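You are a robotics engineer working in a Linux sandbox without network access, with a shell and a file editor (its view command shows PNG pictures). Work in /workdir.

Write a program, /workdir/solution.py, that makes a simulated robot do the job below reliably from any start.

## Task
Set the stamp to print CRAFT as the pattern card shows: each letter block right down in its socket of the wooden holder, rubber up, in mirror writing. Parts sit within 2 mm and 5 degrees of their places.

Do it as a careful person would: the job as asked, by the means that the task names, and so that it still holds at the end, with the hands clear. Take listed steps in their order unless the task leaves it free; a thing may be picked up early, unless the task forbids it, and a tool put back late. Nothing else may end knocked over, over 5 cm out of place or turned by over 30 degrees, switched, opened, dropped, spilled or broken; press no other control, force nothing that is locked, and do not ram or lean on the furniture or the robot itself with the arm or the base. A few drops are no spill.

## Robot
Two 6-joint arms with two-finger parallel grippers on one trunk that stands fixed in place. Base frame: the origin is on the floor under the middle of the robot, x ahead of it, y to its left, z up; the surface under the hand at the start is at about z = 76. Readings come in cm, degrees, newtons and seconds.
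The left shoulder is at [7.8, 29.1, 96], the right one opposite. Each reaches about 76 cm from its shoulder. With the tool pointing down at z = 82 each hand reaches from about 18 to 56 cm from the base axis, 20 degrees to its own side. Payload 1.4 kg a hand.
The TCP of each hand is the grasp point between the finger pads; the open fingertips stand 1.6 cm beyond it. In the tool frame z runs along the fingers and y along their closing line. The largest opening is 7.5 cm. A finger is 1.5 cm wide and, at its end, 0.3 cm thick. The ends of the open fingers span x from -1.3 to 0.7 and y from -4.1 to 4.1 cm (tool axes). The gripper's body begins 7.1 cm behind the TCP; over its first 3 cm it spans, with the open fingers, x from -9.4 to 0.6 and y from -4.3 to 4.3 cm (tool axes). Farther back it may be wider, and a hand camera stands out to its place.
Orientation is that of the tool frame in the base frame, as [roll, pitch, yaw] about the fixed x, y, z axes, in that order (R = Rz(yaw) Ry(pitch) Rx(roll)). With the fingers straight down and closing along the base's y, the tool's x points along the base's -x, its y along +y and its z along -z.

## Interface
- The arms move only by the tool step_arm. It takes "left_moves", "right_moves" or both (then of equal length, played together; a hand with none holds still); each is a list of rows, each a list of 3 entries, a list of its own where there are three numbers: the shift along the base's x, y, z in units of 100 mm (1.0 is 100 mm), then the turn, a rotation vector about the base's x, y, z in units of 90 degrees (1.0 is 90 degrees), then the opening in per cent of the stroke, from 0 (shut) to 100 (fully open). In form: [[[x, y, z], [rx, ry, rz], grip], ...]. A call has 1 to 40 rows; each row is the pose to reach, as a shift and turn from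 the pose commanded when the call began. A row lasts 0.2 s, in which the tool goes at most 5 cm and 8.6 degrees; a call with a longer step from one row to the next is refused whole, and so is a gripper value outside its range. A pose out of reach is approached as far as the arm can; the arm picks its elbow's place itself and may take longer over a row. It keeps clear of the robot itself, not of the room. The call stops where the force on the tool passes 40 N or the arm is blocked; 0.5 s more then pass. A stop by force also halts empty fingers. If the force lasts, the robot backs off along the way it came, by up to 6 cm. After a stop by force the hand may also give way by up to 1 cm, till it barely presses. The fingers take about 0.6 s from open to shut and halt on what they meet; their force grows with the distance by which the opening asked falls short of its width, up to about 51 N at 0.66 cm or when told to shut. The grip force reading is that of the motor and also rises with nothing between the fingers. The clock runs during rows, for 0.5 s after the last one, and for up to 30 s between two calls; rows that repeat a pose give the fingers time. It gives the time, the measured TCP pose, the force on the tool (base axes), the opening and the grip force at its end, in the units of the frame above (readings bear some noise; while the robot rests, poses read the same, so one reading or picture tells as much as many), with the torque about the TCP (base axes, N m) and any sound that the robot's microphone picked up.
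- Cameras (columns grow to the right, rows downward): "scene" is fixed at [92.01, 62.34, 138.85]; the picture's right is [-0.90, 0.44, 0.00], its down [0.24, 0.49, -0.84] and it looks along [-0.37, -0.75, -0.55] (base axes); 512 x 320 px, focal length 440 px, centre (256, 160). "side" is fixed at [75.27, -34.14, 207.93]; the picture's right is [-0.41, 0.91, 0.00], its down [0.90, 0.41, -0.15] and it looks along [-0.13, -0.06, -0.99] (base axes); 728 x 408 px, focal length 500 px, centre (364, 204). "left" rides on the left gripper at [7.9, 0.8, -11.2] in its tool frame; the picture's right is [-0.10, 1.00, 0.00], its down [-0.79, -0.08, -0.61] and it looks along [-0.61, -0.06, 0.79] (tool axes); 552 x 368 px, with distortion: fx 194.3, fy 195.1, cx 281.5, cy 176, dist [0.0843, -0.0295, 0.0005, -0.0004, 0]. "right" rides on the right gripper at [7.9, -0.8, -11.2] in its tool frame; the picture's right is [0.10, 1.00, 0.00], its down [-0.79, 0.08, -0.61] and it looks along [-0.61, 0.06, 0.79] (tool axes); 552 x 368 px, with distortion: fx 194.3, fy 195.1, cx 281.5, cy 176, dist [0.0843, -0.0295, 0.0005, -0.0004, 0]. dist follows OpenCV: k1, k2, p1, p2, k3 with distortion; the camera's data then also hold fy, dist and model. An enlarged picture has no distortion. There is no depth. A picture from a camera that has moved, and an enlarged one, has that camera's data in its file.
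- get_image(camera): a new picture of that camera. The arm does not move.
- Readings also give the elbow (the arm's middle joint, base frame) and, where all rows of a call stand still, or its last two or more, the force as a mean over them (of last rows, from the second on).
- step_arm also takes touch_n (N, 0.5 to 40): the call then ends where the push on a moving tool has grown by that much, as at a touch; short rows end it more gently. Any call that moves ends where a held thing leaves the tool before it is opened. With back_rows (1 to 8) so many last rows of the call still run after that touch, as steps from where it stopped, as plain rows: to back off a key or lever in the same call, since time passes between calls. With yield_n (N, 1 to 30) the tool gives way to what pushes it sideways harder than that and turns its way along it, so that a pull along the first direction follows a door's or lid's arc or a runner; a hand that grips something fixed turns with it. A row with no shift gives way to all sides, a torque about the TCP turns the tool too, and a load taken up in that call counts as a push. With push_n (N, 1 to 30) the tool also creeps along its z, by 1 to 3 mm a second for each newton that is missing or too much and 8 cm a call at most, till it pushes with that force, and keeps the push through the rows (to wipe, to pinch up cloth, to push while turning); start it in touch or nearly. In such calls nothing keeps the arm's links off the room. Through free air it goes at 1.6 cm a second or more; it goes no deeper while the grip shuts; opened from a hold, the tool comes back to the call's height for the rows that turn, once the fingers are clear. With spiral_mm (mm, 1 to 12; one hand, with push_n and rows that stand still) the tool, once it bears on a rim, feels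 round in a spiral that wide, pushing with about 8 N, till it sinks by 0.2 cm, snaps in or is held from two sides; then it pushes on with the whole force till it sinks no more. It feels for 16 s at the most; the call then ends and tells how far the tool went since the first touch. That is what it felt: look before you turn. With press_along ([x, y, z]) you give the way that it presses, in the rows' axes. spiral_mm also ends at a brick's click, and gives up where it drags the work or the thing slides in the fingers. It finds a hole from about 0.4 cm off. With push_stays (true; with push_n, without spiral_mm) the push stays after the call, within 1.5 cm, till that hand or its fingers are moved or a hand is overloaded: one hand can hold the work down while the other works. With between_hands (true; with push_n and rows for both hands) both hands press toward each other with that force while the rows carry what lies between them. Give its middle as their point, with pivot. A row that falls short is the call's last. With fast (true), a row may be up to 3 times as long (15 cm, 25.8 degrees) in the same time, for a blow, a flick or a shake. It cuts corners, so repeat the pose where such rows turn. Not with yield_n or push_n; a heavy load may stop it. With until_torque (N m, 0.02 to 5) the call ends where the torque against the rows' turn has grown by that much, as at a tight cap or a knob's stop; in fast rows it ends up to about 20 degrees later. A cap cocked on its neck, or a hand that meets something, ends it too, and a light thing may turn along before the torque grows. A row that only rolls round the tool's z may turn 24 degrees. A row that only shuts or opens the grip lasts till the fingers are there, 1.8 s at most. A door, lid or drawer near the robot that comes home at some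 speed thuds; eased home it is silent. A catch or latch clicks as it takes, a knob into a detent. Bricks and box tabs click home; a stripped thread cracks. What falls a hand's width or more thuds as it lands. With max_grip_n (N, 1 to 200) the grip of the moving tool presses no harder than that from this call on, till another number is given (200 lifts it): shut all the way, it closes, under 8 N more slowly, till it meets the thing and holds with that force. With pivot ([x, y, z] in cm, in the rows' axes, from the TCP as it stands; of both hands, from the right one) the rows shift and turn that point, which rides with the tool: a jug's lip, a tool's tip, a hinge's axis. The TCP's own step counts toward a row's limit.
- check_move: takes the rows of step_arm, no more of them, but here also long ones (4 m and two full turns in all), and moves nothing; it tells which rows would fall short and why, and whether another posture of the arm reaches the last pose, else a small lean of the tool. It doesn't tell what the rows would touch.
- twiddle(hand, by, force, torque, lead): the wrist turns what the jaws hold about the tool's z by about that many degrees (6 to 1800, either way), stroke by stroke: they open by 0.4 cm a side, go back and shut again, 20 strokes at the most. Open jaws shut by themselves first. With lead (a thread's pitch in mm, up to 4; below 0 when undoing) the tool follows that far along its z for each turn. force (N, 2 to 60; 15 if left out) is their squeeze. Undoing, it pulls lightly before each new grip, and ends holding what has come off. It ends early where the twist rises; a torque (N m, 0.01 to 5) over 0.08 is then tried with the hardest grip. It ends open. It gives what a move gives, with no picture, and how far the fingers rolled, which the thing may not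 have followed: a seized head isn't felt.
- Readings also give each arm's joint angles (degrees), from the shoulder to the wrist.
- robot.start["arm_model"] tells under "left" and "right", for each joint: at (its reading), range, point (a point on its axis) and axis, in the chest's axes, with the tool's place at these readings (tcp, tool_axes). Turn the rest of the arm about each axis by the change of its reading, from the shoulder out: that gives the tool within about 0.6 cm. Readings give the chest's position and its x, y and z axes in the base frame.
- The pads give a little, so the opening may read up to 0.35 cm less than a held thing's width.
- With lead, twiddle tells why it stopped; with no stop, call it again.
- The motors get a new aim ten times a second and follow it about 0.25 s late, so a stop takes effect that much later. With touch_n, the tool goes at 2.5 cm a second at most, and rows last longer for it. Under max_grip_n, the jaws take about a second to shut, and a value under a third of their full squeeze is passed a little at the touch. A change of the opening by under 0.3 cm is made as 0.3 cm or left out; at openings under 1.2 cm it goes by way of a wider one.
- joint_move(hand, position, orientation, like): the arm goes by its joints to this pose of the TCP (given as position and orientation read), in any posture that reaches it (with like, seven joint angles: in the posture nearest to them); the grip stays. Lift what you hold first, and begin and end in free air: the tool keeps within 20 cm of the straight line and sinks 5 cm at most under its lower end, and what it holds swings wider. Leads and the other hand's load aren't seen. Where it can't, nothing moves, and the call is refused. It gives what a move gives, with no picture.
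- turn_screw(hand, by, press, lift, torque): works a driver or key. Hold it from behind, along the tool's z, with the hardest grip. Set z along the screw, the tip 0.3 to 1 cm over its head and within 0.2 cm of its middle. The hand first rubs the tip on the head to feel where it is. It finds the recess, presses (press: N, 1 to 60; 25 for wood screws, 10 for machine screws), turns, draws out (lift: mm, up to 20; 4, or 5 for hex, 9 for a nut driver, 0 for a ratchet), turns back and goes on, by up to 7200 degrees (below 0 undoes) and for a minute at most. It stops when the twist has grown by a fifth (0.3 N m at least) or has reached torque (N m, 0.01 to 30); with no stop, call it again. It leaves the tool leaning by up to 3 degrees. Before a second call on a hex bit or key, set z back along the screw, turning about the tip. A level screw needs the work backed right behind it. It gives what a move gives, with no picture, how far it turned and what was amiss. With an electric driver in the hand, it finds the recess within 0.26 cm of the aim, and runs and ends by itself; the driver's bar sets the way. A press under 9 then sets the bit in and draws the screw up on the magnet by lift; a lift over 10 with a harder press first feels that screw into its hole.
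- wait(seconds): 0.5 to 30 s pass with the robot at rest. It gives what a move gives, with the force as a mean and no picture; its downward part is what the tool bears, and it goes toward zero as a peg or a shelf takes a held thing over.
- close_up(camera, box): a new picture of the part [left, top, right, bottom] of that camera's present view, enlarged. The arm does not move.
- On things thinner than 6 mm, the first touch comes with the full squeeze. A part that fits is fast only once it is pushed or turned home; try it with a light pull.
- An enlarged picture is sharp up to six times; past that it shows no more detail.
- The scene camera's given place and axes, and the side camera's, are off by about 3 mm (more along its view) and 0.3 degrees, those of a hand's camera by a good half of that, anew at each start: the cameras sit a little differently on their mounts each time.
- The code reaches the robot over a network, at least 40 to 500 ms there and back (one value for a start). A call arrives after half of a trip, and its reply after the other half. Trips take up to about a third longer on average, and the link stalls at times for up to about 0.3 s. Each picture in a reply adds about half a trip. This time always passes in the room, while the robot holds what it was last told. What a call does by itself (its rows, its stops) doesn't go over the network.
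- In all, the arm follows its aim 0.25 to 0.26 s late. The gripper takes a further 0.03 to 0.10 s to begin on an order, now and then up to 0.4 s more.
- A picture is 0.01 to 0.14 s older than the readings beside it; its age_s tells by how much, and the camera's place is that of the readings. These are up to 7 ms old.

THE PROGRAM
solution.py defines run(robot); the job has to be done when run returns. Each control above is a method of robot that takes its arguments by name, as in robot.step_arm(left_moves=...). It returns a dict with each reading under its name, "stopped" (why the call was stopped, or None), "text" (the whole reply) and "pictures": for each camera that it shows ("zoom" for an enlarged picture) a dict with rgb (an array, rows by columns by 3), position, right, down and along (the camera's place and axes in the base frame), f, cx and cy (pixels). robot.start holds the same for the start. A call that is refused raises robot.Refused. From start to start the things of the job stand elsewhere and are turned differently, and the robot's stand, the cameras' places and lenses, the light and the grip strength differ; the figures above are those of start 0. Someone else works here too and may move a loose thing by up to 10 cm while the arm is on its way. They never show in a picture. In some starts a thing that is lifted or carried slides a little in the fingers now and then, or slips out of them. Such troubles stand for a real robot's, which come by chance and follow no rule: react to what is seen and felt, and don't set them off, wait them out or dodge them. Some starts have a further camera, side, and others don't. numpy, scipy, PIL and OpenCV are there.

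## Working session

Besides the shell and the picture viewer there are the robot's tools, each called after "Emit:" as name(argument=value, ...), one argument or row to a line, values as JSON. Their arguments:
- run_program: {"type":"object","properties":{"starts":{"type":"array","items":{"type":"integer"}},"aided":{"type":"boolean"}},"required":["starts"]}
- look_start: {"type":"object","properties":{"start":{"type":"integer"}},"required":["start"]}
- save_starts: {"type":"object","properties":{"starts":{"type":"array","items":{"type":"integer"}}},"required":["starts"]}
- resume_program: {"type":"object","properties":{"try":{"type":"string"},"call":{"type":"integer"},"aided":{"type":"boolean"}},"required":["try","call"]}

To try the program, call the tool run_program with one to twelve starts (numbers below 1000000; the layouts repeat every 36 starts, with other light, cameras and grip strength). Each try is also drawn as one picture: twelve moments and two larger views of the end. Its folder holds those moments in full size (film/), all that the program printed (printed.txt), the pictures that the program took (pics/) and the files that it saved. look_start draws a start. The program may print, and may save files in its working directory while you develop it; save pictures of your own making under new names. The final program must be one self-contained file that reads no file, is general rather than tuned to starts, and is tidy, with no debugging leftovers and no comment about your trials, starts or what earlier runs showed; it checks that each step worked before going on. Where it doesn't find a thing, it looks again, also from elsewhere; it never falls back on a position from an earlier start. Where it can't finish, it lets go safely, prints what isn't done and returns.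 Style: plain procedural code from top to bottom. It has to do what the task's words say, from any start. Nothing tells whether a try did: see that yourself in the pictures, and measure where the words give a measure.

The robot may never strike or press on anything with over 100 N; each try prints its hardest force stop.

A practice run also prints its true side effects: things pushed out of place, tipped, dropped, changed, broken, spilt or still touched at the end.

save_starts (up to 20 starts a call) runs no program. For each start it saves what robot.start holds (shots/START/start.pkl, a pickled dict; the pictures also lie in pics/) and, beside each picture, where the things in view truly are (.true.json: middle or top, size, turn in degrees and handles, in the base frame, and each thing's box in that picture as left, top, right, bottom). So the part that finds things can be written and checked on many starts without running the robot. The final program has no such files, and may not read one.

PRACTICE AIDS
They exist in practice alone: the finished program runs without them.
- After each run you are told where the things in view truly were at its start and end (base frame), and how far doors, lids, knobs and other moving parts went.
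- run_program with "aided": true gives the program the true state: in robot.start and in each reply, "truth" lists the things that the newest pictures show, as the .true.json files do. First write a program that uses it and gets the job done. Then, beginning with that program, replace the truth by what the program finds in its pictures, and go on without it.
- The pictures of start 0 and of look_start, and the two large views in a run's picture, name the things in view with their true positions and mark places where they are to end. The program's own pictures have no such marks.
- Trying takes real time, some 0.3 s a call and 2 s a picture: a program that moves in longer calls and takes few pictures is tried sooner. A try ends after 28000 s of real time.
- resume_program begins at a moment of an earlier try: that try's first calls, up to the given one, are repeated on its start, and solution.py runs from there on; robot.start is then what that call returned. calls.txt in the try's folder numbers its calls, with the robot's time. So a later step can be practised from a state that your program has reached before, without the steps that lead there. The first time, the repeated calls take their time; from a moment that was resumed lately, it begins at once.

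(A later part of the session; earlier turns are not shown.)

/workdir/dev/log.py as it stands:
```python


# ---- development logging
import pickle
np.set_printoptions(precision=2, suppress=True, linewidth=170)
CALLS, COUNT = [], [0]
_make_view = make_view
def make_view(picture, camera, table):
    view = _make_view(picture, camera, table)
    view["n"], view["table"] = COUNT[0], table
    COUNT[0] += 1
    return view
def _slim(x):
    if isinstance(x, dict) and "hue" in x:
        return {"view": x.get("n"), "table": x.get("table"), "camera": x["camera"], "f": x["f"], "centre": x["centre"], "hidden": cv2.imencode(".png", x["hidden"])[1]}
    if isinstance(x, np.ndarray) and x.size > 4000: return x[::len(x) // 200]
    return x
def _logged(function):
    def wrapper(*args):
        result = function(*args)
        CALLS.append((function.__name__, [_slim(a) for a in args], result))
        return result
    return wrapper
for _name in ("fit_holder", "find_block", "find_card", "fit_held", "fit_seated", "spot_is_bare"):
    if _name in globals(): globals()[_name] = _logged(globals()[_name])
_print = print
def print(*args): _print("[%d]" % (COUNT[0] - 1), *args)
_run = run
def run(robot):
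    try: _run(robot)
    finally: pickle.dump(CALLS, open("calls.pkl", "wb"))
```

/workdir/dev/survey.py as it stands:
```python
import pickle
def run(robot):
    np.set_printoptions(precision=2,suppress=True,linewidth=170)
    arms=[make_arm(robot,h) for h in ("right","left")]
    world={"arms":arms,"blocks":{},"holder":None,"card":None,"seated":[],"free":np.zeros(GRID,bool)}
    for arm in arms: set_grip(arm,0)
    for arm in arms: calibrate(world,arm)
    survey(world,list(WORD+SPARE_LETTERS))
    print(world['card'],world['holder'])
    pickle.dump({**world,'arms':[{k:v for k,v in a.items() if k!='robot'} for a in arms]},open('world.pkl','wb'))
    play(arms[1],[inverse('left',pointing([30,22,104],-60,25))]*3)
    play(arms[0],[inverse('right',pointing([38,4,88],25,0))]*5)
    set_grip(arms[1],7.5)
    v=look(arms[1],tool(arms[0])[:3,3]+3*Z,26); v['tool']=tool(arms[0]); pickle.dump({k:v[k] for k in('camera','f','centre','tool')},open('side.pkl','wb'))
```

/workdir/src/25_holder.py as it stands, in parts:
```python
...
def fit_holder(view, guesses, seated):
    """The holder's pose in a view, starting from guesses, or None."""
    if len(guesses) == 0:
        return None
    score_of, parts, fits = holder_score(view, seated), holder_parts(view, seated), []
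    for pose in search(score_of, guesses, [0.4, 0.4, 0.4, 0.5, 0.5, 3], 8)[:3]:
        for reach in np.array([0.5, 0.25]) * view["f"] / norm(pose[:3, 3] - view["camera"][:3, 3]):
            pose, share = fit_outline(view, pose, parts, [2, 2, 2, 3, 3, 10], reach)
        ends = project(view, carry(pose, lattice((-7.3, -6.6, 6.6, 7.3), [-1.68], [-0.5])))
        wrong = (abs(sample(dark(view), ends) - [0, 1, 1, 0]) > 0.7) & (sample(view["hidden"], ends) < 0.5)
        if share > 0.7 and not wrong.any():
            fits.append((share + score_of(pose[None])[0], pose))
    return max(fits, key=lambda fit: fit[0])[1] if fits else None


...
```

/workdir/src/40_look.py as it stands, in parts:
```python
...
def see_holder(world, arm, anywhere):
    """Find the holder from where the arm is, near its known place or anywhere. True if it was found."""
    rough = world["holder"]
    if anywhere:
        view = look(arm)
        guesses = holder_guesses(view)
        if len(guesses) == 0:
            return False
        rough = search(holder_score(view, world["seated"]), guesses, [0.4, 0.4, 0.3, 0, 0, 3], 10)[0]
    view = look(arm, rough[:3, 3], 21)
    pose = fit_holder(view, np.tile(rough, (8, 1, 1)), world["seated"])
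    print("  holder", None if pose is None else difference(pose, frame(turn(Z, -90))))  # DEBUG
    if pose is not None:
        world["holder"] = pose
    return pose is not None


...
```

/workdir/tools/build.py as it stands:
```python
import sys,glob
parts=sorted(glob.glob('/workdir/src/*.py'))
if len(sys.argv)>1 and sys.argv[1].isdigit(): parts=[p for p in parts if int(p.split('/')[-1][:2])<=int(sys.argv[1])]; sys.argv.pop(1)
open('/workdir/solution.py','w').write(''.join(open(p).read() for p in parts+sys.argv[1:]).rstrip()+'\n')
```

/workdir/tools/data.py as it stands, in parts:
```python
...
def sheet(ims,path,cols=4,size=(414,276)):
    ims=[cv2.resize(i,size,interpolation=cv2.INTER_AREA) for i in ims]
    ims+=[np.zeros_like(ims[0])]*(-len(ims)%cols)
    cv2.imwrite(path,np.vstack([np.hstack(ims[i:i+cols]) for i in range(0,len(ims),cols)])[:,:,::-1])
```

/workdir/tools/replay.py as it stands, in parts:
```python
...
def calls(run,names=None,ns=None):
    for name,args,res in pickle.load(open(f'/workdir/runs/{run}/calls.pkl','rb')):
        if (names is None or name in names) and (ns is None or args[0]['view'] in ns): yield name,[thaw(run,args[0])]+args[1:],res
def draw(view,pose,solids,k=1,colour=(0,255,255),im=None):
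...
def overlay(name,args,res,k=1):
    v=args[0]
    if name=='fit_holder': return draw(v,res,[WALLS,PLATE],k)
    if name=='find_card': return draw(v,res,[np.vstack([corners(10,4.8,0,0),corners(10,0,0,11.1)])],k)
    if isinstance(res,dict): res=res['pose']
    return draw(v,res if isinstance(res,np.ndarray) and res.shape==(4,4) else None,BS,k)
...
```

View /workdir/start0/pics/000_scene.png

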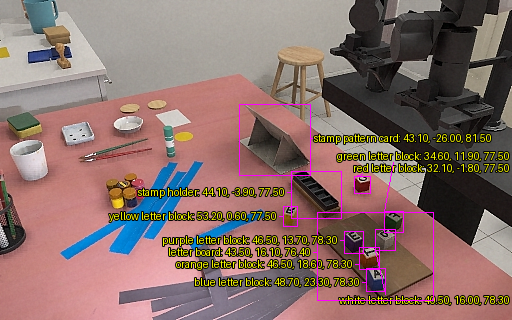

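View /workdir/start0/pics/000_right.png

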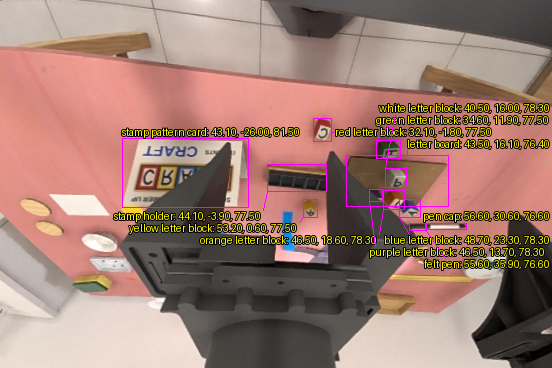

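```bash
cd /workdir && cat tools/data.py tools/t_holder.py tools/t_block.py; cat shots/0/pics/000_right.true.json | head -c 2500; cat runs/009_start0/printed.txt
```

```text
import pickle,glob,cv2,numpy as np
def load(run):
    L=pickle.load(open(f'/workdir/runs/{run}/log.pkl','rb'))
    fs=[f for f in sorted(glob.glob(f'/workdir/runs/{run}/pics/*.png')) if '/000_' not in f]
    assert len(fs)==len(L),(len(fs),len(L))
    for e,f in zip(L,fs):
        e['cam']['rgb']=cv2.imread(f)[:,:,::-1].copy(); e['file']=f; e['run']=run
    return L
RUNS=[f'007_start{s}' for s in [3,6,9,10,12,14,16,19,21,26,29,33]]
def sheet(ims,path,cols=4,size=(414,276)):
    ims=[cv2.resize(i,size,interpolation=cv2.INTER_AREA) for i in ims]
    ims+=[np.zeros_like(ims[0])]*(-len(ims)%cols)
    cv2.imwrite(path,np.vstack([np.hstack(ims[i:i+cols]) for i in range(0,len(ims),cols)])[:,:,::-1])
import sys; sys.path.insert(0,'/workdir/tools')
from t_block import *
import kin
exec(open('/workdir/src/25_holder.py').read())
np.set_printoptions(precision=2,suppress=True,linewidth=170)
def toolpose(e): p,R=kin.pose(e['read'],e['hand']); return frame(R,p)
def mask(e):
    v=e['view']; T=toolpose(e); v['hidden']=cover(v,[carry(T,s) for s in finger_solids(e['read'][e['hand']+'_opening'])],int(.3*v['f']/14))
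if __name__=='__main__':
    tiles=[];out=[]
    for run in RUNS:
        for e in views(run):
            if 'holder' in e['tag']:
                v=e['view'];mask(e);t0=time.time()
                g=holder_guesses(v,'')
                if len(g)==0: print(run,e['hand'],'none'); continue
                r=fit_holder(v,g,'',[2,2,2,5,5,10]);P=r['pose'];t=e['truth']['stamp holder']
                Tr=frame(turn(Z,t['yaw']),t['centre'][:2]+[79.1]); d=difference(P,Tr)
                if r['share']<.7 or r['score']<.5: print(len(tiles),run[9:],e['hand'][0],d,'%.2f %.2f %.1fs'%(r['share'],r['score'],time.time()-t0))
                out.append(dict(run=run,hand=e['hand'],q=kin.qread(e['read'],e['hand']),tool=toolpose(e),cam=v['camera'],fit=P,true=Tr,share=r['share'],tag=e['tag'],cmd=e['cmd']))
                im=draw(v,P,[WALLS,PLATE],1,None); im[cv2.Canny(v['hidden']*255,1,2)>0]=(0,255,0); cv2.putText(im,str(len(tiles)),(5,30),0,1,(0,0,0),2); tiles.append(im)
    pickle.dump(out,open('/workdir/out/holder_fits.pkl','wb'))
    k=int(sys.argv[1]) if len(sys.argv)>1 else 0
    sheet(tiles[k:k+18],'/workdir/out/a.png',4,(460,310)); print(len(tiles))
import sys,time; sys.path.insert(0,'/workdir/tools')
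from data import *
for f in ['00_head','10_geometry','15_kinematics','20_vision']: exec(open(f'/workdir/src/{f}.py').read())
LET={'red':'C','yellow':'R','blue':'A','green':'F','orange':'T','purple':'E','white':'P'}
def campose(c): return frame(Rotation.from_matrix(np.array([c['right'],c['down'],c['along']]).T).as_matrix(),c['position'])
balance=table_colour
def views(run):
    L=load(run); B={e['hand']:balance(e['cam']['rgb']) for e in L if e['tag']=='near'}
    for e in L: e['view']=make_view(e['cam'],campose(e['cam']),B[e['hand']])
    return L
def draw(view,pose,solids,k=2,half=110):
    im=cv2.resize((np.clip(view['rgb'],0,1)*255).astype(np.uint8),None,fx=k,fy=k,interpolation=cv2.INTER_CUBIC)
    for s in solids:
        p=(project(view,carry(pose,s))+.5)*k-.5
        cv2.polylines(im,[cv2.convexHull(np.int32(p*16))],True,(0,255,255),1,cv2.LINE_AA,4)
    if half is None: return im
    c=np.clip(((project(view,pose[None,:3,3])[0])*k).astype(int),0,[im.shape[1]-1,im.shape[0]-1]); h=int(half*k)
    return cv2.copyMakeBorder(im,h,h,h,h,0)[c[1]:c[1]+2*h,c[0]:c[0]+2*h].copy()
BS=[corners(1.1,1.4,-1.4,1.4),corners(.98,1.28,1.52,1.52)]
if __name__=='__main__':
    np.set_printoptions(precision=2,suppress=True,linewidth=170)
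    tiles=[];rect={};ST=[]
    for run in RUNS:
        for e in views(run):
            w=e['tag'].split()
            if w[0]==sys.argv[1] and len(w)>2 and w[1] in LET:
                v=e['view'];t0=time.time();r=find_block(v,LET[w[1]]);t=e['truth'][' '.join(w[1:])]
                if r is None: print(run,e['tag'],'none'); continue
                P=r['pose'];yaw=np.degrees(np.arctan2(P[1,0],P[0,0]));dy=(yaw-t['yaw']+180)%360-180;tilt=np.degrees(np.arccos(P[2,2]))
                bad=abs(tilt-t['tilt'])>10 or (abs(dy)>10 and t['tilt']<45) or r['share']<.6 
                ST.append([r[k] for k in ('share','score','match','turn')]+[abs(tilt-t['tilt'])])
                if bad or len(sys.argv)>2: print(len(tiles),run[9:],e['hand'][0],w[1],P[:3,3]-t['centre'],'dyaw %.0f tilt %.0f/%d'%(dy,tilt,t['tilt']),' '.join('%s %.2f'%(k,r[k]) for k in r if k!='pose'),'%.1fs'%(time.time()-t0))
                if bad or len(sys.argv)>2: tiles.append(draw(v,P,BS,2,2.8*v['f']/norm(P[:3,3]-v['camera'][:3,3])))
                if t['tilt']==0 and r['share']>.6:
                    if abs(dy)>90: P=P@frame(turn(Z,180))
                    g=np.stack(np.meshgrid(np.linspace(-1.1,1.1,221),np.linspace(1.4,-1.4,281),[LETTER_TOP]),-1)[:,:,0]
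                    a=sample(v['value'],project(v,carry(P,g))); rect.setdefault(w[1],[]).append(a/np.percentile(a,90))
    if tiles: sheet(tiles[:60],'/workdir/out/a.png',10,(175,175))
    im=np.hstack([np.clip(np.mean(rect[k],0)*230,0,255).astype(np.uint8) for k in LET if k in rect]); cv2.imwrite('/workdir/out/b.png',cv2.resize(im,None,fx=1.5,fy=1.5))

    print(len(ST),np.percentile(ST,[0,5,25,50,95],axis=0))
{"time_s": 0.0, "things": [{"name": "stamp holder", "centre": [44.1, -3.9, 77.5], "size": [14.6, 4.4, 3.1], "yaw": -89.0, "tilt": 0, "foot_top_z": [76.0, 79.1], "box": [267, 164, 326, 191]}, {"name": "red letter block", "centre": [32.1, -1.8, 77.5], "size": [2.2, 2.8, 3.1], "yaw": 83.0, "tilt": 0, "foot_top_z": [76.0, 79.1], "box": [313, 118, 331, 141]}, {"name": "yellow letter block", "centre": [53.2, 0.6, 77.5], "size": [2.2, 2.8, 3.1], "yaw": -49.0, "tilt": 0, "foot_top_z": [76.0, 79.1], "box": [303, 199, 317, 217]}, {"name": "blue letter block", "centre": [48.7, 23.3, 78.3], "size": [2.2, 2.8, 3.1], "yaw": 163.0, "tilt": 0, "foot_top_z": [76.8, 79.9], "box": [399, 199, 420, 217]}, {"name": "green letter block", "centre": [34.6, 11.9, 77.5], "size": [2.2, 2.8, 3.1], "yaw": -167.0, "tilt": 0, "foot_top_z": [76.0, 79.1], "box": [376, 140, 400, 158]}, {"name": "orange letter block", "centre": [46.5, 18.6, 78.3], "size": [2.2, 2.8, 3.1], "yaw": -96.0, "tilt": 0, "foot_top_z": [76.8, 79.9], "box": [383, 190, 404, 209]}, {"name": "white letter block", "centre": [40.5, 16.0, 78.3], "size": [2.2, 2.8, 3.1], "yaw": -82.0, "tilt": 0, "foot_top_z": [76.8, 79.9], "box": [385, 168, 406, 187]}, {"name": "letter board", "centre": [43.5, 16.1, 76.4], "size": [20.0, 12.5, 0.8], "yaw": -88.0, "tilt": 0, "foot_top_z": [76.0, 76.8], "box": [346, 155, 448, 206]}, {"name": "purple letter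 block", "centre": [46.5, 13.7, 78.3], "size": [2.2, 2.8, 3.1], "yaw": 2.0, "tilt": 0, "foot_top_z": [76.8, 79.9], "box": [369, 189, 382, 201]}, {"name": "stamp pattern card", "centre": [43.1, -26.0, 81.5], "size": [20.0, 9.6, 11.1], "yaw": -83.0, "tilt": 0, "foot_top_z": [76.0, 87.1], "box": [122, 138, 248, 207]}, {"name": "pen cap", "centre": [56.6, 30.6, 76.6], "size": [1.3, 1.5, 3.6], "yaw": -169.0, "tilt": 90, "foot_top_z": [75.6, 77.6], "box": [409, 223, 426, 230]}, {"name": "felt pen", "centre": [55.6, 35.9, 76.6], "size": [1.2, 1.2, 12.5], "yaw": -169.0, "tilt": 90, "foot_top_z": [75.8, 77.5], "box": [425, 223, 466, 229]}]}  holder [44.58 -3.41 79.    0.97 -0.5  -0.82]
  holder None
  holder [44.15 -3.47 78.93  1.27 -0.85 -0.82]
  holder [44.12 -3.27 79.01  1.03 -0.32 -0.45]
calibrated right 3 [ -0.    -0.15  -0.14   1.     0.1    0.74  43.72  -3.68 -89.95] 0.8860812500922475
  holder None
  holder None
  holder None
  holder [43.32 -6.08 79.32 -0.6  -0.7   0.93]
  holder [43.73 -5.02 79.35 -3.33  0.15  0.35]
  holder None
  holder None
calibrated left 2 [ -0.06  -0.01   0.04   1.37   1.91  -0.73  43.59  -3.86 -89.66] 1.7403786447581369
Traceback (most recent call last):
  File "solution.py", line 950, in run
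    for arm in arms: calibrate(world,arm)
                     ~~~~~~~~~^^^^^^^^^^^
  File "solution.py", line 927, in calibrate
    raise Trouble("the holder can't be made out")
<run_path>.Trouble: the holder can't be made out
```

```bash
cd /workdir && sed -i 's/view = look(arm, rough\[:3, 3\], 21)/view = look(arm, rough[:3, 3], 27)/' src/40_look.py && sed -i 's/if share > 0.7 and not wrong.any():/if share > 0.7:/' src/25_holder.py && python3 tools/build.py 40 dev/survey.py dev/log.py && python3 -c "import solution"
```

```text
(no output)
```

Emit:
run_program(
  starts=[0,9,31,5],
  aided=true,
)

```text
start 0: the program ran to its end; ended at 102 s after 63 calls; force stops 0; side effects: none; picture: runs/010_start0/film.png
truly, at the start (base frame, cm): stamp holder middle [44.1, -3.9, 77.5], turned -89.0 degrees; red letter block middle [32.1, -1.8, 77.5], turned 83.0 degrees; yellow letter block middle [53.2, 0.6, 77.5], turned -49.0 degrees; blue letter block middle [48.7, 23.3, 78.3], turned 163.0 degrees; green letter block middle [34.6, 11.9, 77.5], turned -167.0 degrees; orange letter block middle [46.5, 18.6, 78.3], turned -96.0 degrees; white letter block middle [40.5, 16.0, 78.3], turned -82.0 degrees; letter board middle [43.5, 16.1, 76.4], turned -88.0 degrees; purple letter block middle [46.5, 13.7, 78.3], turned 2.0 degrees; stamp pattern card middle [43.1, -26.0, 81.5], turned -83.0 degrees; pen cap middle [56.6, 30.6, 76.6], turned -169.0 degrees; felt pen middle [55.6, 35.9, 76.6], turned -169.0 degrees
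truly, at the end (base frame, cm): stamp holder middle [44.1, -3.9, 77.5], turned -89.0 degrees; red letter block middle [32.1, -1.8, 77.5], turned 83.0 degrees; yellow letter block middle [53.2, 0.6, 77.5], turned -49.0 degrees; blue letter block middle [48.7, 23.3, 78.3], turned 163.0 degrees; green letter block middle [34.6, 11.9, 77.5], turned -167.0 degrees; orange letter block middle [46.5, 18.6, 78.3], turned -96.0 degrees; white letter block middle [40.5, 16.0, 78.3], turned -82.0 degrees; purple letter block middle [46.5, 13.7, 78.3], turned 2.0 degrees; letter board middle [43.5, 16.1, 76.4], turned -88.0 degrees; folded paper strip middle [67.5, -2.7, 76.4], its own corners [[57.0, -5.8, 76.0], [72.1, -3.3, 76.2], [75.2, 0.2, 76.3], [56.7, -3.1, 76.1]], 94% lying open; stamp pattern card middle [43.1, -26.0, 81.5], turned -83.0 degrees; pen cap middle [56.6, 30.6, 76.6], turned -169.0 degrees; paper strip middle [71.5, 11.5, 76.1], its own corners [[86.4, 10.8, 76.2], [56.9, 14.7, 76.2], [56.6, 12.0, 76.1], [86.0, 8.2, 76.1]], 100% lying open; paper strip middle [71.8, 12.4, 76.1], its own corners [[86.5, 14.0, 76.3], [56.9, 13.2, 76.1], [57.0, 10.6, 76.1], [86.6, 11.8, 76.2]], 100% lying open; paper strip middle [71.7, 15.2, 76.0], its own corners [[86.5, 16.9, 76.1], [56.8, 16.0, 76.1], [56.9, 13.4, 76.1], [86.6, 14.3, 76.1]], 100% lying open; paper strip middle [71.6, 17.9, 76.1], its own corners [[86.4, 19.3, 76.1], [56.7, 18.6, 76.2], [56.8, 16.1, 76.2], [86.5, 17.0, 76.1]], 100% lying open
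': [52.73, 0.75, 77.05], 'share': 0.99, 'merit': 12.86, 'sure': 7.75, 'match': 0.84, 'score': 8.210000038146973}
[20]   saw A [48.4  23.65 77.8 ] {'pose': [48.76, 24.09, 78.01], 'share': 0.71, 'merit': 17.75, 'sure': 11.029999732971191, 'match': 0.89, 'score': 13.850000381469727}
[21]   saw F [33.69 11.64 77.8 ] {'pose': [34.22, 12.65, 77.14], 'share': 0.77, 'merit': 27.07, 'sure': 19.969999313354492, 'match': 0.9, 'score': 22.959999084472656}
[22]   saw T [45.87 18.72 77.8 ] {'pose': [46.21, 19.03, 78.29], 'share': 0.9, 'merit': 21.65, 'sure': 11.789999961853027, 'match': 0.9, 'score': 17.149999618530273}
[23]   saw E [45.72 13.77 77.8 ] {'pose': [46.0, 13.92, 78.41], 'share': 0.95, 'merit': 18.93, 'sure': 11.25, 'match': 0.82, 'score': 14.4399995803833}
[24]   saw P [ 69.44 -37.72  77.8 ] {'pose': [67.59, -36.89, 80.07], 'share': 0.6, 'merit': 17.14, 'sure': 0.03999999910593033, 'match': 0.0, 'score': 15.350000381469727}
[25]   saw P [22.85 23.79 77.8 ] {'pose': [22.42, 23.42, 79.0], 'share': 0.8, 'merit': 27.43, 'sure': 0.019999999552965164, 'match': 0.0, 'score': 25.020000457763672}
[26]   saw P [40.32 17.06 77.8 ] {'pose': [39.96, 16.17, 78.7], 'share': 1.0, 'merit': 26.0, 'sure': 4.460000038146973, 'match': 0.92, 'score': 21.170000076293945}
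[27]   saw P [54.69 36.79 77.8 ] None
[29]   saw P [39.96 15.27 77.8 ] {'pose': [39.21, 15.31, 79.34], 'share': 0.79, 'merit': 17.81, 'sure': 3.5899999141693115, 'match': 0.86, 'score': 13.729999542236328}
[31]   saw P [43.39 -0.46 77.8 ] None
[32]   saw P [40.27 16.85 77.8 ] {'pose': [39.97, 15.94, 78.43], 'share': 1.0, 'merit': 20.55, 'sure': 2.0899999141693115, 'match': 0.92, 'score': 15.710000038146973}
[34]   saw P [ 40.69 -38.98  77.8 ] {'pose': [50.81, -37.87, 77.89], 'share': 0.66, 'merit': 15.24, 'sure': 0.5299999713897705, 'match': 0.13, 'score': 13.020000457763672}
[35]   saw P [39.72 15.44 77.8 ] {'pose': [39.18, 15.38, 78.67], 'share': 0.58, 'merit': 11.88, 'sure': 0.9399999976158142, 'match': 0.86, 'score': 8.420000076293945}
[36]   saw P [34.02 11.28 77.8 ] {'pose': [39.52, 15.41, 77.92], 'share': 0.68, 'merit': 11.96, 'sure': 0.8199999928474426, 'match': 0.83, 'score': 8.270000457763672}
[37]   saw P [31.46 -3.   77.8 ] None
[38]   saw P [48.93 23.   77.8 ] None
[38] [[  0.17   0.99   0.    42.54]
 [ -0.99   0.17   0.   -25.3 ]
 [  0.     0.     1.    76.  ]
 [  0.     0.     0.     1.  ]] [[-0.    1.    0.   43.48]
 [-1.   -0.    0.   -4.22]
 [ 0.    0.    1.   79.1 ]
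 [ 0.    0.    0.    1.  ]]

start 9: the program ran to its end; ended at 93 s after 57 calls; force stops 0; side effects: none; picture: runs/010_start9/film.png
truly, at the start (base frame, cm): stamp holder middle [50.7, -8.5, 77.5], turned -66.0 degrees; red letter block middle [37.8, 6.3, 77.1], turned -169.0 degrees; yellow letter block middle [70.7, 1.6, 77.5], turned 164.0 degrees; blue letter block middle [66.7, 23.5, 77.5], turned -36.0 degrees; green letter block middle [37.5, 23.0, 77.4], turned -75.0 degrees; orange letter block middle [49.3, 16.9, 78.3], turned -96.0 degrees; white letter block middle [43.3, 14.3, 78.3], turned -82.0 degrees; stamp pattern card middle [46.0, -28.9, 81.5], turned -132.0 degrees; purple letter block middle [49.3, 12.0, 78.3], turned 2.0 degrees; letter board middle [46.3, 14.4, 76.4], turned -88.0 degrees; felt pen middle [59.9, 33.0, 76.6], turned -171.0 degrees
truly, at the end (base frame, cm): stamp holder middle [50.7, -8.5, 77.5], turned -66.0 degrees; red letter block middle [37.8, 6.3, 77.1], turned -169.0 degrees; yellow letter block middle [70.7, 1.6, 77.5], turned 164.0 degrees; blue letter block middle [66.7, 23.5, 77.5], turned -36.0 degrees; green letter block middle [37.5, 23.0, 77.4], turned -75.0 degrees; orange letter block middle [49.3, 16.9, 78.3], turned -96.0 degrees; white letter block middle [43.3, 14.3, 78.3], turned -82.0 degrees; purple letter block middle [49.3, 12.0, 78.3], turned 2.0 degrees; letter board middle [46.3, 14.4, 76.4], turned -88.0 degrees; pen cap middle [60.7, 27.7, 76.6], turned -171.0 degrees; stamp pattern card middle [46.0, -28.9, 81.5], turned -132.0 degrees; folded paper strip middle [70.4, -6.1, 76.4], its own corners [[59.7, -8.7, 76.0], [75.0, -6.7, 76.2], [78.2, -3.4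, 76.3], [59.6, -6.0, 76.1]], 94% lying open; felt pen middle [59.9, 33.0, 76.6], turned -171.0 degrees; paper strip middle [74.9, 8.0, 76.1], its own corners [[89.8, 6.8, 76.2], [60.5, 11.8, 76.2], [60.0, 9.1, 76.1], [89.2, 4.2, 76.1]], 100% lying open; paper strip middle [75.2, 8.9, 76.1], its own corners [[90.0, 10.0, 76.3], [60.3, 10.2, 76.1], [60.3, 7.6, 76.1], [90.0, 7.8, 76.2]], 100% lying open; paper strip middle [75.2, 11.7, 76.0], its own corners [[90.1, 12.9, 76.1], [60.3, 13.1, 76.1], [60.3, 10.5, 76.1], [90.0, 10.2, 76.1]], 100% lying open
00599889714
[9]   holder [ 50.21 -10.2   78.88  -1.11   1.81  23.47]
[11]   holder [ 51.17 -10.11  78.73   0.22  -1.17  23.7 ]
[13]   holder [50.37 -9.77 78.64 -1.63  1.72 22.88]
[15]   holder [50.75 -9.54 78.82 -1.49  2.05 23.25]
[15] calibrated left 4 [  0.41  -0.22  -0.12   0.     1.3   -0.18  51.56  -9.06 -65.81] 3.139652771331706
[17]   saw C [38.35  6.09 77.8 ] {'pose': [38.3, 6.39, 76.86], 'share': 0.91, 'merit': 23.83, 'sure': 7.809999942779541, 'match': 0.83, 'score': 19.450000762939453}
[18]   saw R [ 62.66 -45.92  77.8 ] {'pose': [61.58, -45.04, 78.89], 'share': 0.55, 'merit': 26.6, 'sure': 0.03999999910593033, 'match': 0.0, 'score': 24.950000762939453}
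[19]   saw R [69.27  1.76 77.8 ] {'pose': [70.84, 2.05, 77.3], 'share': 0.89, 'merit': 11.36, 'sure': 4.199999809265137, 'match': 0.8, 'score': 7.070000171661377}
[20]   saw A [ 70.78 -28.93  77.8 ] None
[21]   saw A [65.25 22.58 77.8 ] {'pose': [66.31, 23.63, 77.55], 'share': 0.98, 'merit': 12.39, 'sure': 5.960000038146973, 'match': 0.81, 'score': 7.829999923706055}
[22]   saw F [37.94 23.01 77.8 ] {'pose': [37.67, 23.08, 77.33], 'share': 0.92, 'merit': 31.31, 'sure': 11.529999732971191, 'match': 0.9, 'score': 26.760000228881836}
[23]   saw T [48.98 16.56 77.8 ] {'pose': [49.52, 17.18, 77.99], 'share': 0.91, 'merit': 19.45, 'sure': 10.140000343322754, 'match': 0.88, 'score': 14.930000305175781}
[24]   saw E [48.99 11.69 77.8 ] {'pose': [49.58, 12.3, 77.93], 'share': 0.98, 'merit': 17.73, 'sure': 9.989999771118164, 'match': 0.88, 'score': 13.039999961853027}
[25]   saw P [ 74.69 -40.99  77.8 ] {'pose': [74.07, -40.79, 79.23], 'share': 0.59, 'merit': 17.35, 'sure': 0.09000000357627869, 'match': 0.0, 'score': 15.579999923706055}
[26]   saw P [43.62 14.75 77.8 ] {'pose': [43.4, 14.34, 78.25], 'share': 1.0, 'merit': 23.93, 'sure': 3.640000104904175, 'match': 0.92, 'score': 19.09000015258789}
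[28]   saw R [ 63.02 -46.39  77.8 ] {'pose': [49.57, -41.31, 77.01], 'share': 0.89, 'merit': 11.13, 'sure': 6.710000038146973, 'match': 0.79, 'score': 6.880000114440918}
[30]   saw R [ 61.8  -45.15  77.8 ] None
[32]   saw R [ 63.51 -46.24  77.8 ] {'pose': [50.05, -42.29, 77.75], 'share': 0.87, 'merit': 14.81, 'sure': 12.180000305175781, 'match': 0.56, 'score': 11.0600004196167}
[32] [[ -0.65   0.76   0.    47.58]
 [ -0.76  -0.65   0.   -29.26]
 [  0.     0.     1.    76.  ]
 [  0.     0.     0.     1.  ]] [[ 0.41  0.91  0.   51.56]
 [-0.91  0.41  0.   -9.06]
 [ 0.    0.    1.   79.1 ]
 [ 0.    0.    0.    1.  ]]

start 31: the program ran to its end; ended at 89 s after 46 calls; force stops 0; side effects: none; picture: runs/010_start31/film.png
truly, at the start (base frame, cm): stamp holder middle [52.9, -15.2, 77.5], turned -68.0 degrees; red letter block middle [42.5, -14.4, 77.5], turned 114.0 degrees; yellow letter block middle [68.2, -7.1, 77.5], turned -161.0 degrees; blue letter block middle [51.9, 21.2, 77.5], turned -27.0 degrees; green letter block middle [38.6, 1.9, 77.5], turned 63.0 degrees; orange letter block middle [54.2, 6.8, 78.3], turned -100.0 degrees; stamp pattern card middle [48.0, -37.3, 81.5], turned -127.0 degrees; white letter block middle [48.0, 4.6, 78.3], turned -86.0 degrees; purple letter block middle [53.8, 1.9, 78.3], turned -2.0 degrees; letter board middle [51.0, 4.5, 76.4], turned -92.0 degrees
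truly, at the end (base frame, cm): stamp holder middle [52.9, -15.2, 77.5], turned -68.0 degrees; red letter block middle [42.5, -14.4, 77.5], turned 114.0 degrees; yellow letter block middle [68.2, -7.1, 77.5], turned -161.0 degrees; blue letter block middle [51.9, 21.2, 77.5], turned -27.0 degrees; green letter block middle [38.6, 1.9, 77.5], turned 63.0 degrees; orange letter block middle [54.2, 6.8, 78.3], turned -100.0 degrees; white letter block middle [48.0, 4.6, 78.3], turned -86.0 degrees; letter board middle [51.0, 4.5, 76.4], turned -92.0 degrees; purple letter block middle [53.8, 1.9, 78.3], turned -2.0 degrees; pen cap middle [65.1, 18.1, 76.6], turned -173.0 degrees; felt pen middle [64.4, 23.5, 76.6], turned -173.0 degrees; peg's sprung half middle [74.8, 20.6, 77.1], turned to -0.0 degrees (shut 0.0, open 14.0); clothes peg middle [74.6, 21.3, 76.4], turned -72.0 degrees; paper strip middle [78.6, 5.3, 76.1], its own corners [[93.1, 7.9, 76.1], [63.7, 5.1, 76.1], [64.1, 2.5, 76.3], [93.6, 5.2, 76.0]], 100% lying open; paper strip middle [79.1, 4.4, 76.1], its own corners [[94.0, 4.7, 76.1], [64.3, 6.1, 76.2], [64.2, 3.6, 76.2], [94.0, 2.5, 76.1]], 100% lying open; paper strip middle [78.6, 7.1, 76.1], its own corners [[92.7, 11.5, 76.1], [64.0, 5.3, 76.1], [64.6, 2.8, 76.0], [93.3, 8.9, 76.1]], 100% lying open
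truly, parts that move: peg's sprung half turns from 0 (shut) to 14 (open) degrees: -0 at the start, -0 to -0 on the way, -0 at the end
[1]   holder [ 53.69 -13.95  79.39   3.26  -2.56  19.5 ]
[3]   holder [ 53.13 -14.45  79.16   2.17  -2.18  19.03]
[5]   holder [ 53.52 -14.65  79.36   2.51  -2.52  19.19]
[7]   holder [ 53.32 -14.31  79.26   2.35  -2.87  19.53]
[7] calibrated right 4 [  0.    -0.09  -0.08   2.72  -0.75   3.09  52.02 -15.54 -67.95] 1.3417215029363903
[9]   holder [ 51.97 -16.82  79.51   0.35  -1.87  18.44]
[11]   holder [ 52.77 -16.74  80.16  -0.64  -3.28  19.1 ]
[13]   holder [ 52.93 -16.59  80.23  -0.77  -2.51  18.98]
[15]   holder [ 53.07 -16.31  80.11  -0.55  -2.39  19.42]
[15] calibrated left 4 [  0.31   0.37   0.38   0.96  -0.37   3.1   52.28 -15.91 -68.21] 1.983684515585796
[17]   saw C [ 40.15 -15.16  77.8 ] {'pose': [41.69, -14.81, 77.1], 'share': 0.88, 'merit': 16.55, 'sure': 13.779999732971191, 'match': 0.91, 'score': 12.100000381469727}
[18]   saw R [65.86 -8.06 77.8 ] {'pose': [66.78, -7.61, 77.9], 'share': 0.8, 'merit': 8.68, 'sure': 2.950000047683716, 'match': 0.27, 'score': 5.730000019073486}
[19]   saw A [50.35 19.71 77.8 ] {'pose': [51.17, 20.93, 77.5], 'share': 0.97, 'merit': 15.61, 'sure': 9.319999694824219, 'match': 0.9, 'score': 10.890000343322754}
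[20]   saw F [37.1   0.75 77.8 ] {'pose': [38.05, 1.91, 76.67], 'share': 0.85, 'merit': 18.93, 'sure': 15.3100004196167, 'match': 0.91, 'score': 14.550000190734863}
[21]   saw T [52.84  6.2  77.8 ] {'pose': [53.55, 6.62, 77.99], 'share': 0.97, 'merit': 16.45, 'sure': 8.359999656677246, 'match': 0.9, 'score': 11.729999542236328}
[22]   saw E [52.33  1.47 77.8 ] {'pose': [53.3, 1.76, 77.79], 'share': 1.0, 'merit': 15.26, 'sure': 8.460000038146973, 'match': 0.89, 'score': 10.479999542236328}
[23]   saw P [47.51  4.66 77.8 ] {'pose': [46.73, 3.97, 78.91], 'share': 0.78, 'merit': 17.19, 'sure': 1.7799999713897705, 'match': 0.81, 'score': 13.210000038146973}
[25]   saw R [65.93 -7.   77.8 ] {'pose': [67.6, -7.83, 77.12], 'share': 0.98, 'merit': 14.28, 'sure': 6.269999980926514, 'match': 0.82, 'score': 9.6899995803833}
[25] [[ -0.52   0.85   0.    47.73]
 [ -0.85  -0.52   0.   -38.04]
 [  0.     0.     1.    76.  ]
 [  0.     0.     0.     1.  ]] [[  0.37   0.93   0.    52.28]
 [ -0.93   0.37   0.   -15.91]
 [  0.     0.     1.    79.1 ]
 [  0.     0.     0.     1.  ]]

start 5: the program ran to its end; ended at 77 s after 43 calls; force stops 0; side effects: none; picture: runs/010_start5/film.png
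truly, at the start (base frame, cm): stamp holder middle [45.5, -12.2, 77.5], turned -105.0 degrees; red letter block middle [41.9, 4.9, 78.3], turned 62.0 degrees; yellow letter block middle [63.9, 0.4, 77.5], turned 65.0 degrees; blue letter block middle [60.6, 17.8, 77.5], turned -111.0 degrees; green letter block middle [40.1, 26.4, 77.5], turned 146.0 degrees; orange letter block middle [46.5, 13.6, 78.3], turned -100.0 degrees; white letter block middle [40.4, 11.4, 78.3], turned -86.0 degrees; letter board middle [43.4, 11.3, 76.4], turned -92.0 degrees; purple letter block middle [46.2, 8.7, 78.3], turned -2.0 degrees; stamp pattern card middle [47.0, -34.7, 81.5], turned -109.0 degrees; pen cap middle [57.2, 24.6, 76.6], turned -169.0 degrees; felt pen middle [56.2, 29.9, 76.6], turned -169.0 degrees; peg's sprung half middle [66.7, 27.8, 77.1], turned to -0.0 degrees (shut 0.0, open 14.0); folded paper strip middle [68.0, -8.8, 76.4], its own corners [[57.4, -11.8, 76.0], [72.6, -9.4, 76.2], [75.6, -5.9, 76.3], [57.2, -9.1, 76.1]], 94% lying open; clothes peg middle [66.5, 28.3, 76.4], turned -68.0 degrees
truly, at the end (base frame, cm): stamp holder middle [45.5, -12.2, 77.5], turned -105.0 degrees; red letter block middle [41.9, 4.9, 78.3], turned 62.0 degrees; yellow letter block middle [63.9, 0.4, 77.5], turned 65.0 degrees; blue letter block middle [60.6, 17.8, 77.5], turned -111.0 degrees; green letter block middle [40.1, 26.4, 77.5], turned 146.0 degrees; orange letter block middle [46.5, 13.6, 78.3], turned -100.0 degrees; white letter block middle [40.4, 11.4, 78.3], turned -86.0 degrees; purple letter block middle [46.2, 8.7, 78.3], turned -2.0 degrees; letter board middle [43.4, 11.3, 76.4], turned -92.0 degrees; pen cap middle [57.2, 24.6, 76.6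], turned -169.0 degrees; felt pen middle [56.2, 29.9, 76.6], turned -169.0 degrees; folded paper strip middle [68.0, -8.8, 76.4], its own corners [[57.4, -11.8, 76.0], [72.6, -9.4, 76.2], [75.6, -5.9, 76.3], [57.2, -9.1, 76.1]], 94% lying open; paper strip middle [72.0, 5.4, 76.1], its own corners [[86.9, 4.6, 76.2], [57.5, 8.7, 76.2], [57.1, 6.0, 76.1], [86.5, 2.0, 76.1]], 100% lying open; paper strip middle [72.3, 6.3, 76.1], its own corners [[87.1, 7.8, 76.3], [57.4, 7.1, 76.1], [57.5, 4.5, 76.1], [87.1, 5.6, 76.2]], 100% lying open; paper strip middle [72.1, 11.8, 76.1], its own corners [[86.9, 13.1, 76.1], [57.2, 12.6, 76.2], [57.3, 10.1, 76.2], [87.1, 10.8, 76.1]], 100% lying open; paper strip middle [71.5, 12.7, 76.1], its own corners [[85.8, 16.1, 76.1], [56.7, 11.5, 76.1], [57.2, 8.9, 76.3], [86.5, 13.6, 76.0]], 100% lying open
truly, parts that move: peg's sprung half turns from 0 (shut) to 14 (open) degrees: -0 at the start, -0 to -0 on the way, -0 at the end
[1]   holder [ 47.08  -9.11  80.72   2.52  -4.09 -13.13]
[3]   holder [ 46.44 -11.06  79.34   3.31  -1.71 -13.05]
[5]   holder [ 46.29 -10.8   79.76   2.98  -4.15 -13.22]
[7]   holder [ 46.27 -10.53  79.61   2.9   -2.52 -12.75]
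[7] calibrated right 4 [   0.      0.4     0.12    3.76   -0.94   -0.28   44.21  -12.32 -103.5 ] 3.890832645066298
[9]   holder [ 46.32 -13.82  79.72   0.16  -2.51 -16.46]
[11]   holder [ 45.67 -13.87  79.81  -1.1   -2.79 -16.58]
[13]   holder [ 45.64 -14.25  79.71   0.73  -3.86 -15.69]
[15]   holder [ 45.89 -13.73  80.05  -1.03  -2.67 -16.  ]
[15] calibrated left 4 [  -0.03    0.13    0.13    2.28   -0.85    1.31   44.35  -13.2  -105.37] 1.6320966530200611
[17]   saw C [40.    4.56 77.8 ] {'pose': [40.66, 5.53, 77.5], 'share': 0.79, 'merit': 17.32, 'sure': 13.359999656677246, 'match': 0.92, 'score': 13.119999885559082}
[18]   saw R [61.73  1.13 77.8 ] {'pose': [62.77, 1.46, 77.71], 'share': 0.98, 'merit': 14.45, 'sure': 6.989999771118164, 'match': 0.81, 'score': 9.869999885559082}
[19]   saw A [57.96 18.22 77.8 ] {'pose': [58.76, 18.93, 77.63], 'share': 0.97, 'merit': 16.01, 'sure': 7.929999828338623, 'match': 0.88, 'score': 11.34000015258789}
[20]   saw F [37.11 25.47 77.8 ] {'pose': [37.85, 26.99, 77.19], 'share': 0.77, 'merit': 23.79, 'sure': 17.229999542236328, 'match': 0.87, 'score': 19.75}
[21]   saw T [44.41 13.71 77.8 ] {'pose': [44.81, 14.36, 78.04], 'share': 0.86, 'merit': 20.62, 'sure': 11.989999771118164, 'match': 0.93, 'score': 16.18000030517578}
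[22]   saw E [44.18  8.78 77.8 ] {'pose': [44.62, 9.36, 78.08], 'share': 1.0, 'merit': 18.27, 'sure': 11.510000228881836, 'match': 0.89, 'score': 13.489999771118164}
[23]   saw P [ 73.55 -44.33  77.8 ] {'pose': [59.47, -31.29, 77.26], 'share': 0.8, 'merit': 8.7, 'sure': 1.3300000429153442, 'match': 0.17, 'score': 5.960000038146973}
[24]   saw P [38.72 12.12 77.8 ] {'pose': [38.36, 11.4, 78.69], 'share': 1.0, 'merit': 25.07, 'sure': 3.319999933242798, 'match': 0.91, 'score': 20.239999771118164}
[24] [[ -0.26   0.97   0.    47.75]
 [ -0.97  -0.26   0.   -34.58]
 [  0.     0.     1.    76.  ]
 [  0.     0.     0.     1.  ]] [[ -0.27   0.96   0.    44.35]
 [ -0.96  -0.27   0.   -13.2 ]
 [  0.     0.     1.    79.1 ]
 [  0.     0.     0.     1.  ]]
```

```bash
cd /workdir && python3 - <<'E'
s=open('dev/log.py').read()
s=s.replace('''def print(*args): _print("[%d]" % (COUNT[0] - 1), *args)''','''_LOG = open("log.txt", "w")
def print(*args):
    _print("[%d]" % (COUNT[0] - 1), *args, file=_LOG, flush=True)
    if not str(args[0]).startswith(" "): _print(*args)''')
open('dev/log.py','w').write(s)
E
cat > tools/t_h2.py <<'E'
import sys; sys.path.insert(0,'/workdir/tools')
from replay import *
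ims=[]
for run in sys.argv[1:]:
    for c in calls(run,['fit_holder']): ims.append(overlay(*c))
sheet(ims[:36],'/workdir/out/a.png',6,(310,207)); print(len(ims))
E
python3 tools/t_h2.py 010_start0 010_start9 010_start31 010_start5; head -20 runs/010_start0/printed.txt | cut -c1-150
```

```text
32
[1]   holder [44.58 -3.4  79.01  0.82 -0.92 -0.93]
[3]   holder [44.01 -3.1  78.89  1.26  0.42 -0.33]
[5]   holder [44.15 -3.48 78.91  1.5  -0.88 -0.72]
[7]   holder [44.09 -3.28 78.96  0.9  -0.31 -0.47]
[7] calibrated right 4 [  0.    -0.26  -0.08   1.23   0.08   0.21  43.55  -3.67 -90.39] 1.388430380041976
[9]   holder [43.57 -5.1  79.78 -2.99 -0.07  0.08]
[11]   holder [43.54 -5.26 79.44 -3.39 -0.04  0.02]
[13]   holder [43.45 -5.15 79.33 -2.6   0.09  0.2 ]
[15]   holder [43.64 -5.03 79.24 -2.95  0.28  0.52]
[15] calibrated left 4 [ -0.03   0.06   0.3    0.68   1.15  -0.64  43.48  -4.22 -90.13] 1.8056317699303153
[17]   saw C [30.86 -2.28 77.8 ] {'pose': [31.54, -1.25, 77.03], 'share': 0.85, 'merit': 19.19, 'sure': 21.729999542236328, 'match': 0.89, 'score': 14
[18]   saw R [ 58.17 -42.9   77.8 ] None
[19]   saw R [51.16 -0.21 77.8 ] {'pose': [52.73, 0.75, 77.05], 'share': 0.99, 'merit': 12.86, 'sure': 7.75, 'match': 0.84, 'score': 8.210000038146973
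[20]   saw A [48.4  23.65 77.8 ] {'pose': [48.76, 24.09, 78.01], 'share': 0.71, 'merit': 17.75, 'sure': 11.029999732971191, 'match': 0.89, 'score': 13
[21]   saw F [33.69 11.64 77.8 ] {'pose': [34.22, 12.65, 77.14], 'share': 0.77, 'merit': 27.07, 'sure': 19.969999313354492, 'match': 0.9, 'score': 22.
[22]   saw T [45.87 18.72 77.8 ] {'pose': [46.21, 19.03, 78.29], 'share': 0.9, 'merit': 21.65, 'sure': 11.789999961853027, 'match': 0.9, 'score': 17.1
[23]   saw E [45.72 13.77 77.8 ] {'pose': [46.0, 13.92, 78.41], 'share': 0.95, 'merit': 18.93, 'sure': 11.25, 'match': 0.82, 'score': 14.4399995803833
[24]   saw P [ 69.44 -37.72  77.8 ] {'pose': [67.59, -36.89, 80.07], 'share': 0.6, 'merit': 17.14, 'sure': 0.03999999910593033, 'match': 0.0, 'score':
[25]   saw P [22.85 23.79 77.8 ] {'pose': [22.42, 23.42, 79.0], 'share': 0.8, 'merit': 27.43, 'sure': 0.019999999552965164, 'match': 0.0, 'score': 25.
[26]   saw P [40.32 17.06 77.8 ] {'pose': [39.96, 16.17, 78.7], 'share': 1.0, 'merit': 26.0, 'sure': 4.460000038146973, 'match': 0.92, 'score': 21.170
```

View /workdir/out/a.png

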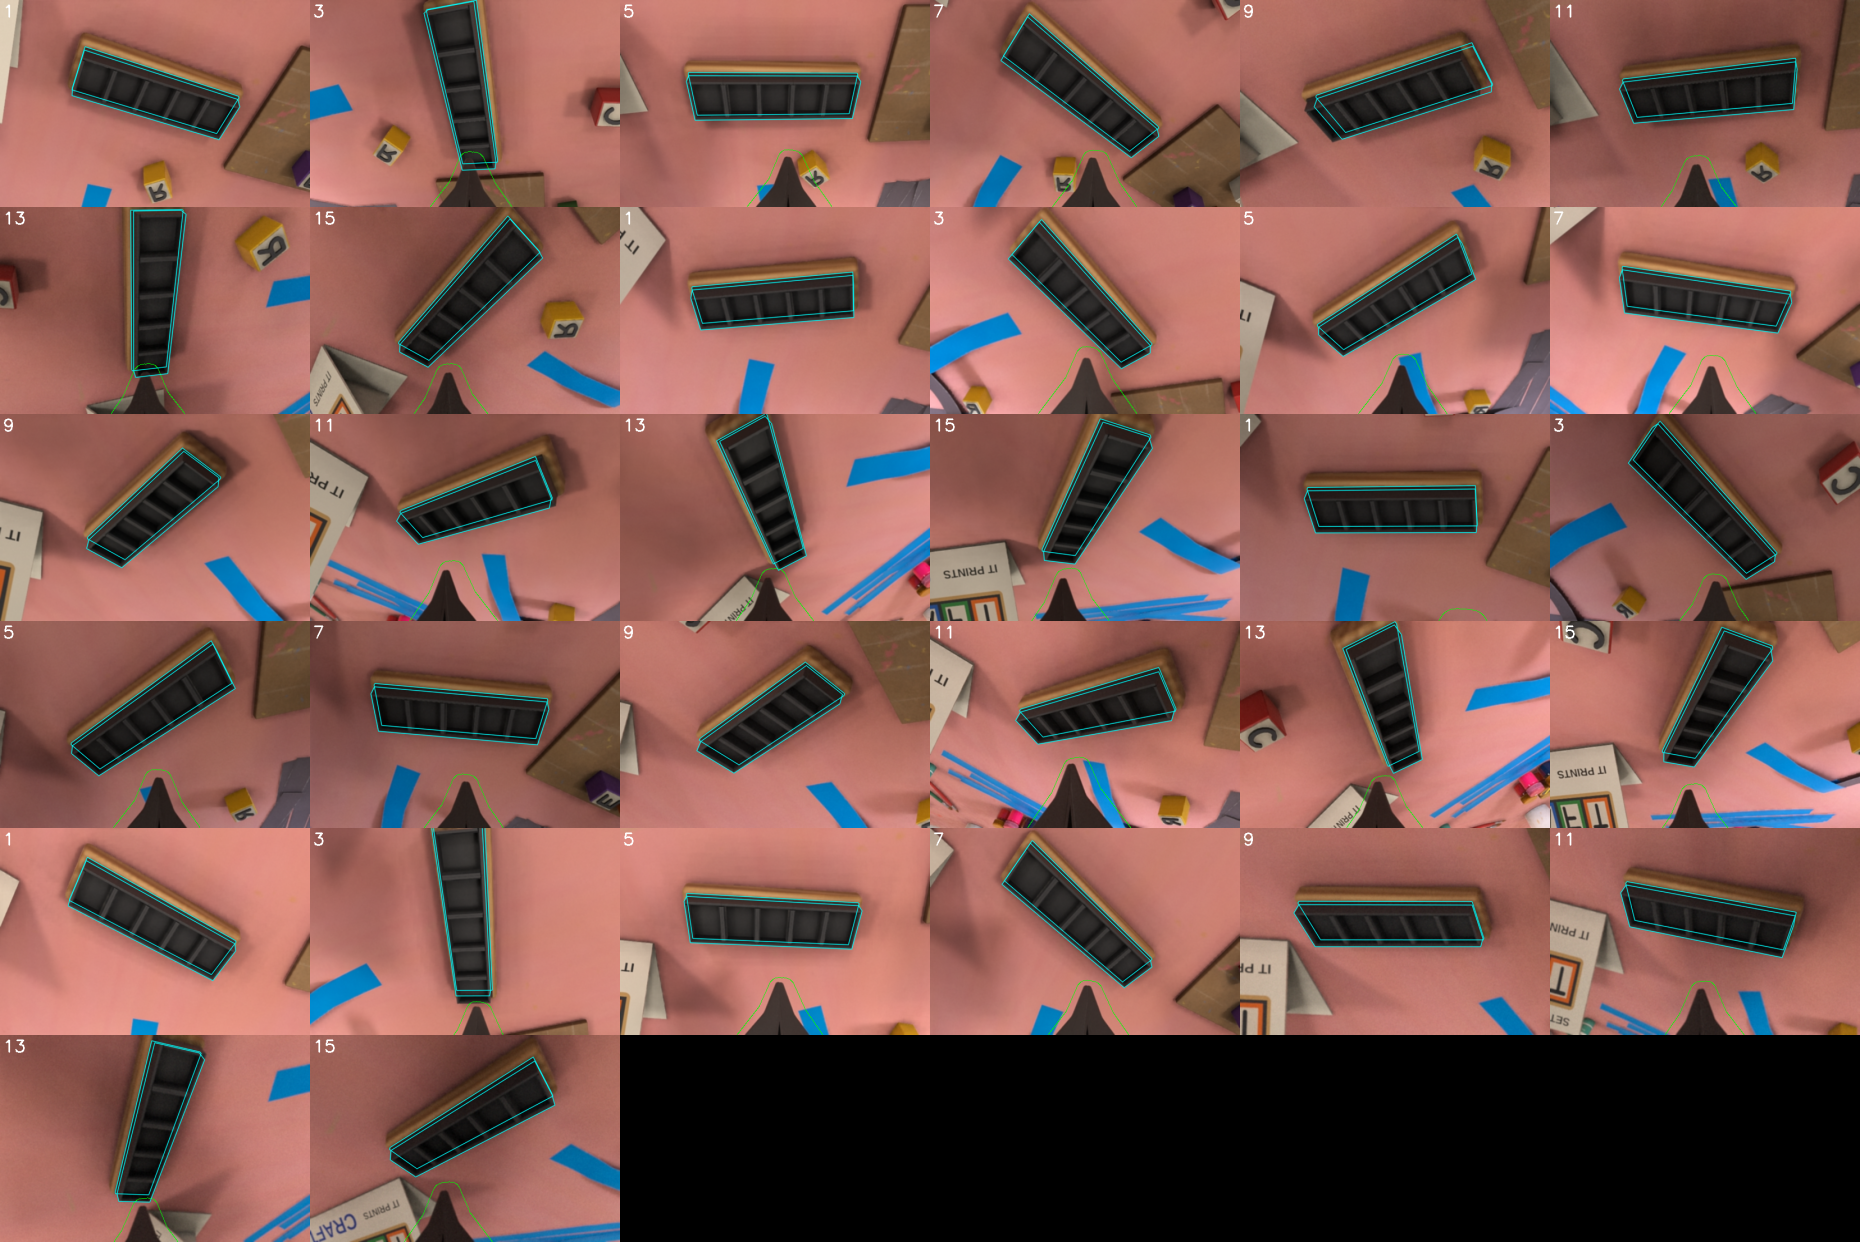

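```bash
cd /workdir && cat > tools/t_h3.py <<'E'
import sys; sys.path.insert(0,'/workdir/tools')
from replay import *
ims=[]
for run,ns in [('010_start0',[5,9]),('010_start9',[11]),('010_start31',[1]),('010_start5',[9,13])]:
    for n,a,r in calls(run,['fit_holder'],ns):
        v=a[0]; v['rgb']=v['rgb']*3.2
        im=draw(v,None,[],2); ims.append(im)
sheet(ims,'/workdir/out/a.png',3,(620,414))
E
python3 tools/t_h3.py; ls runs/005_start0/pics runs/006_start0/pics runs/008_start0/pics | head -60
```

```text
runs/005_start0/pics:
000_left.json
000_left.png
000_right.json
000_right.png
000_scene.json
000_scene.png
000_side.json
000_side.png
016_right.json
016_right.png
017_zoom.json
017_zoom.png
018_right.json
018_right.png
019_zoom.json
019_zoom.png
020_right.json
020_right.png
021_zoom.json
021_zoom.png
029_right.json
029_right.png
030_zoom.json
030_zoom.png
031_right.json
031_right.png
032_zoom.json
032_zoom.png
033_right.json
033_right.png
034_zoom.json
034_zoom.png
043_right.json
043_right.png
044_zoom.json
044_zoom.png
045_right.json
045_right.png
046_zoom.json
046_zoom.png
047_right.json
047_right.png
048_zoom.json
048_zoom.png
058_right.json
058_right.png
059_zoom.json
059_zoom.png
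060_right.json
060_right.png
061_zoom.json
061_zoom.png
062_right.json
062_right.png
063_zoom.json
063_zoom.png
072_right.json
072_right.png
073_zoom.json
```

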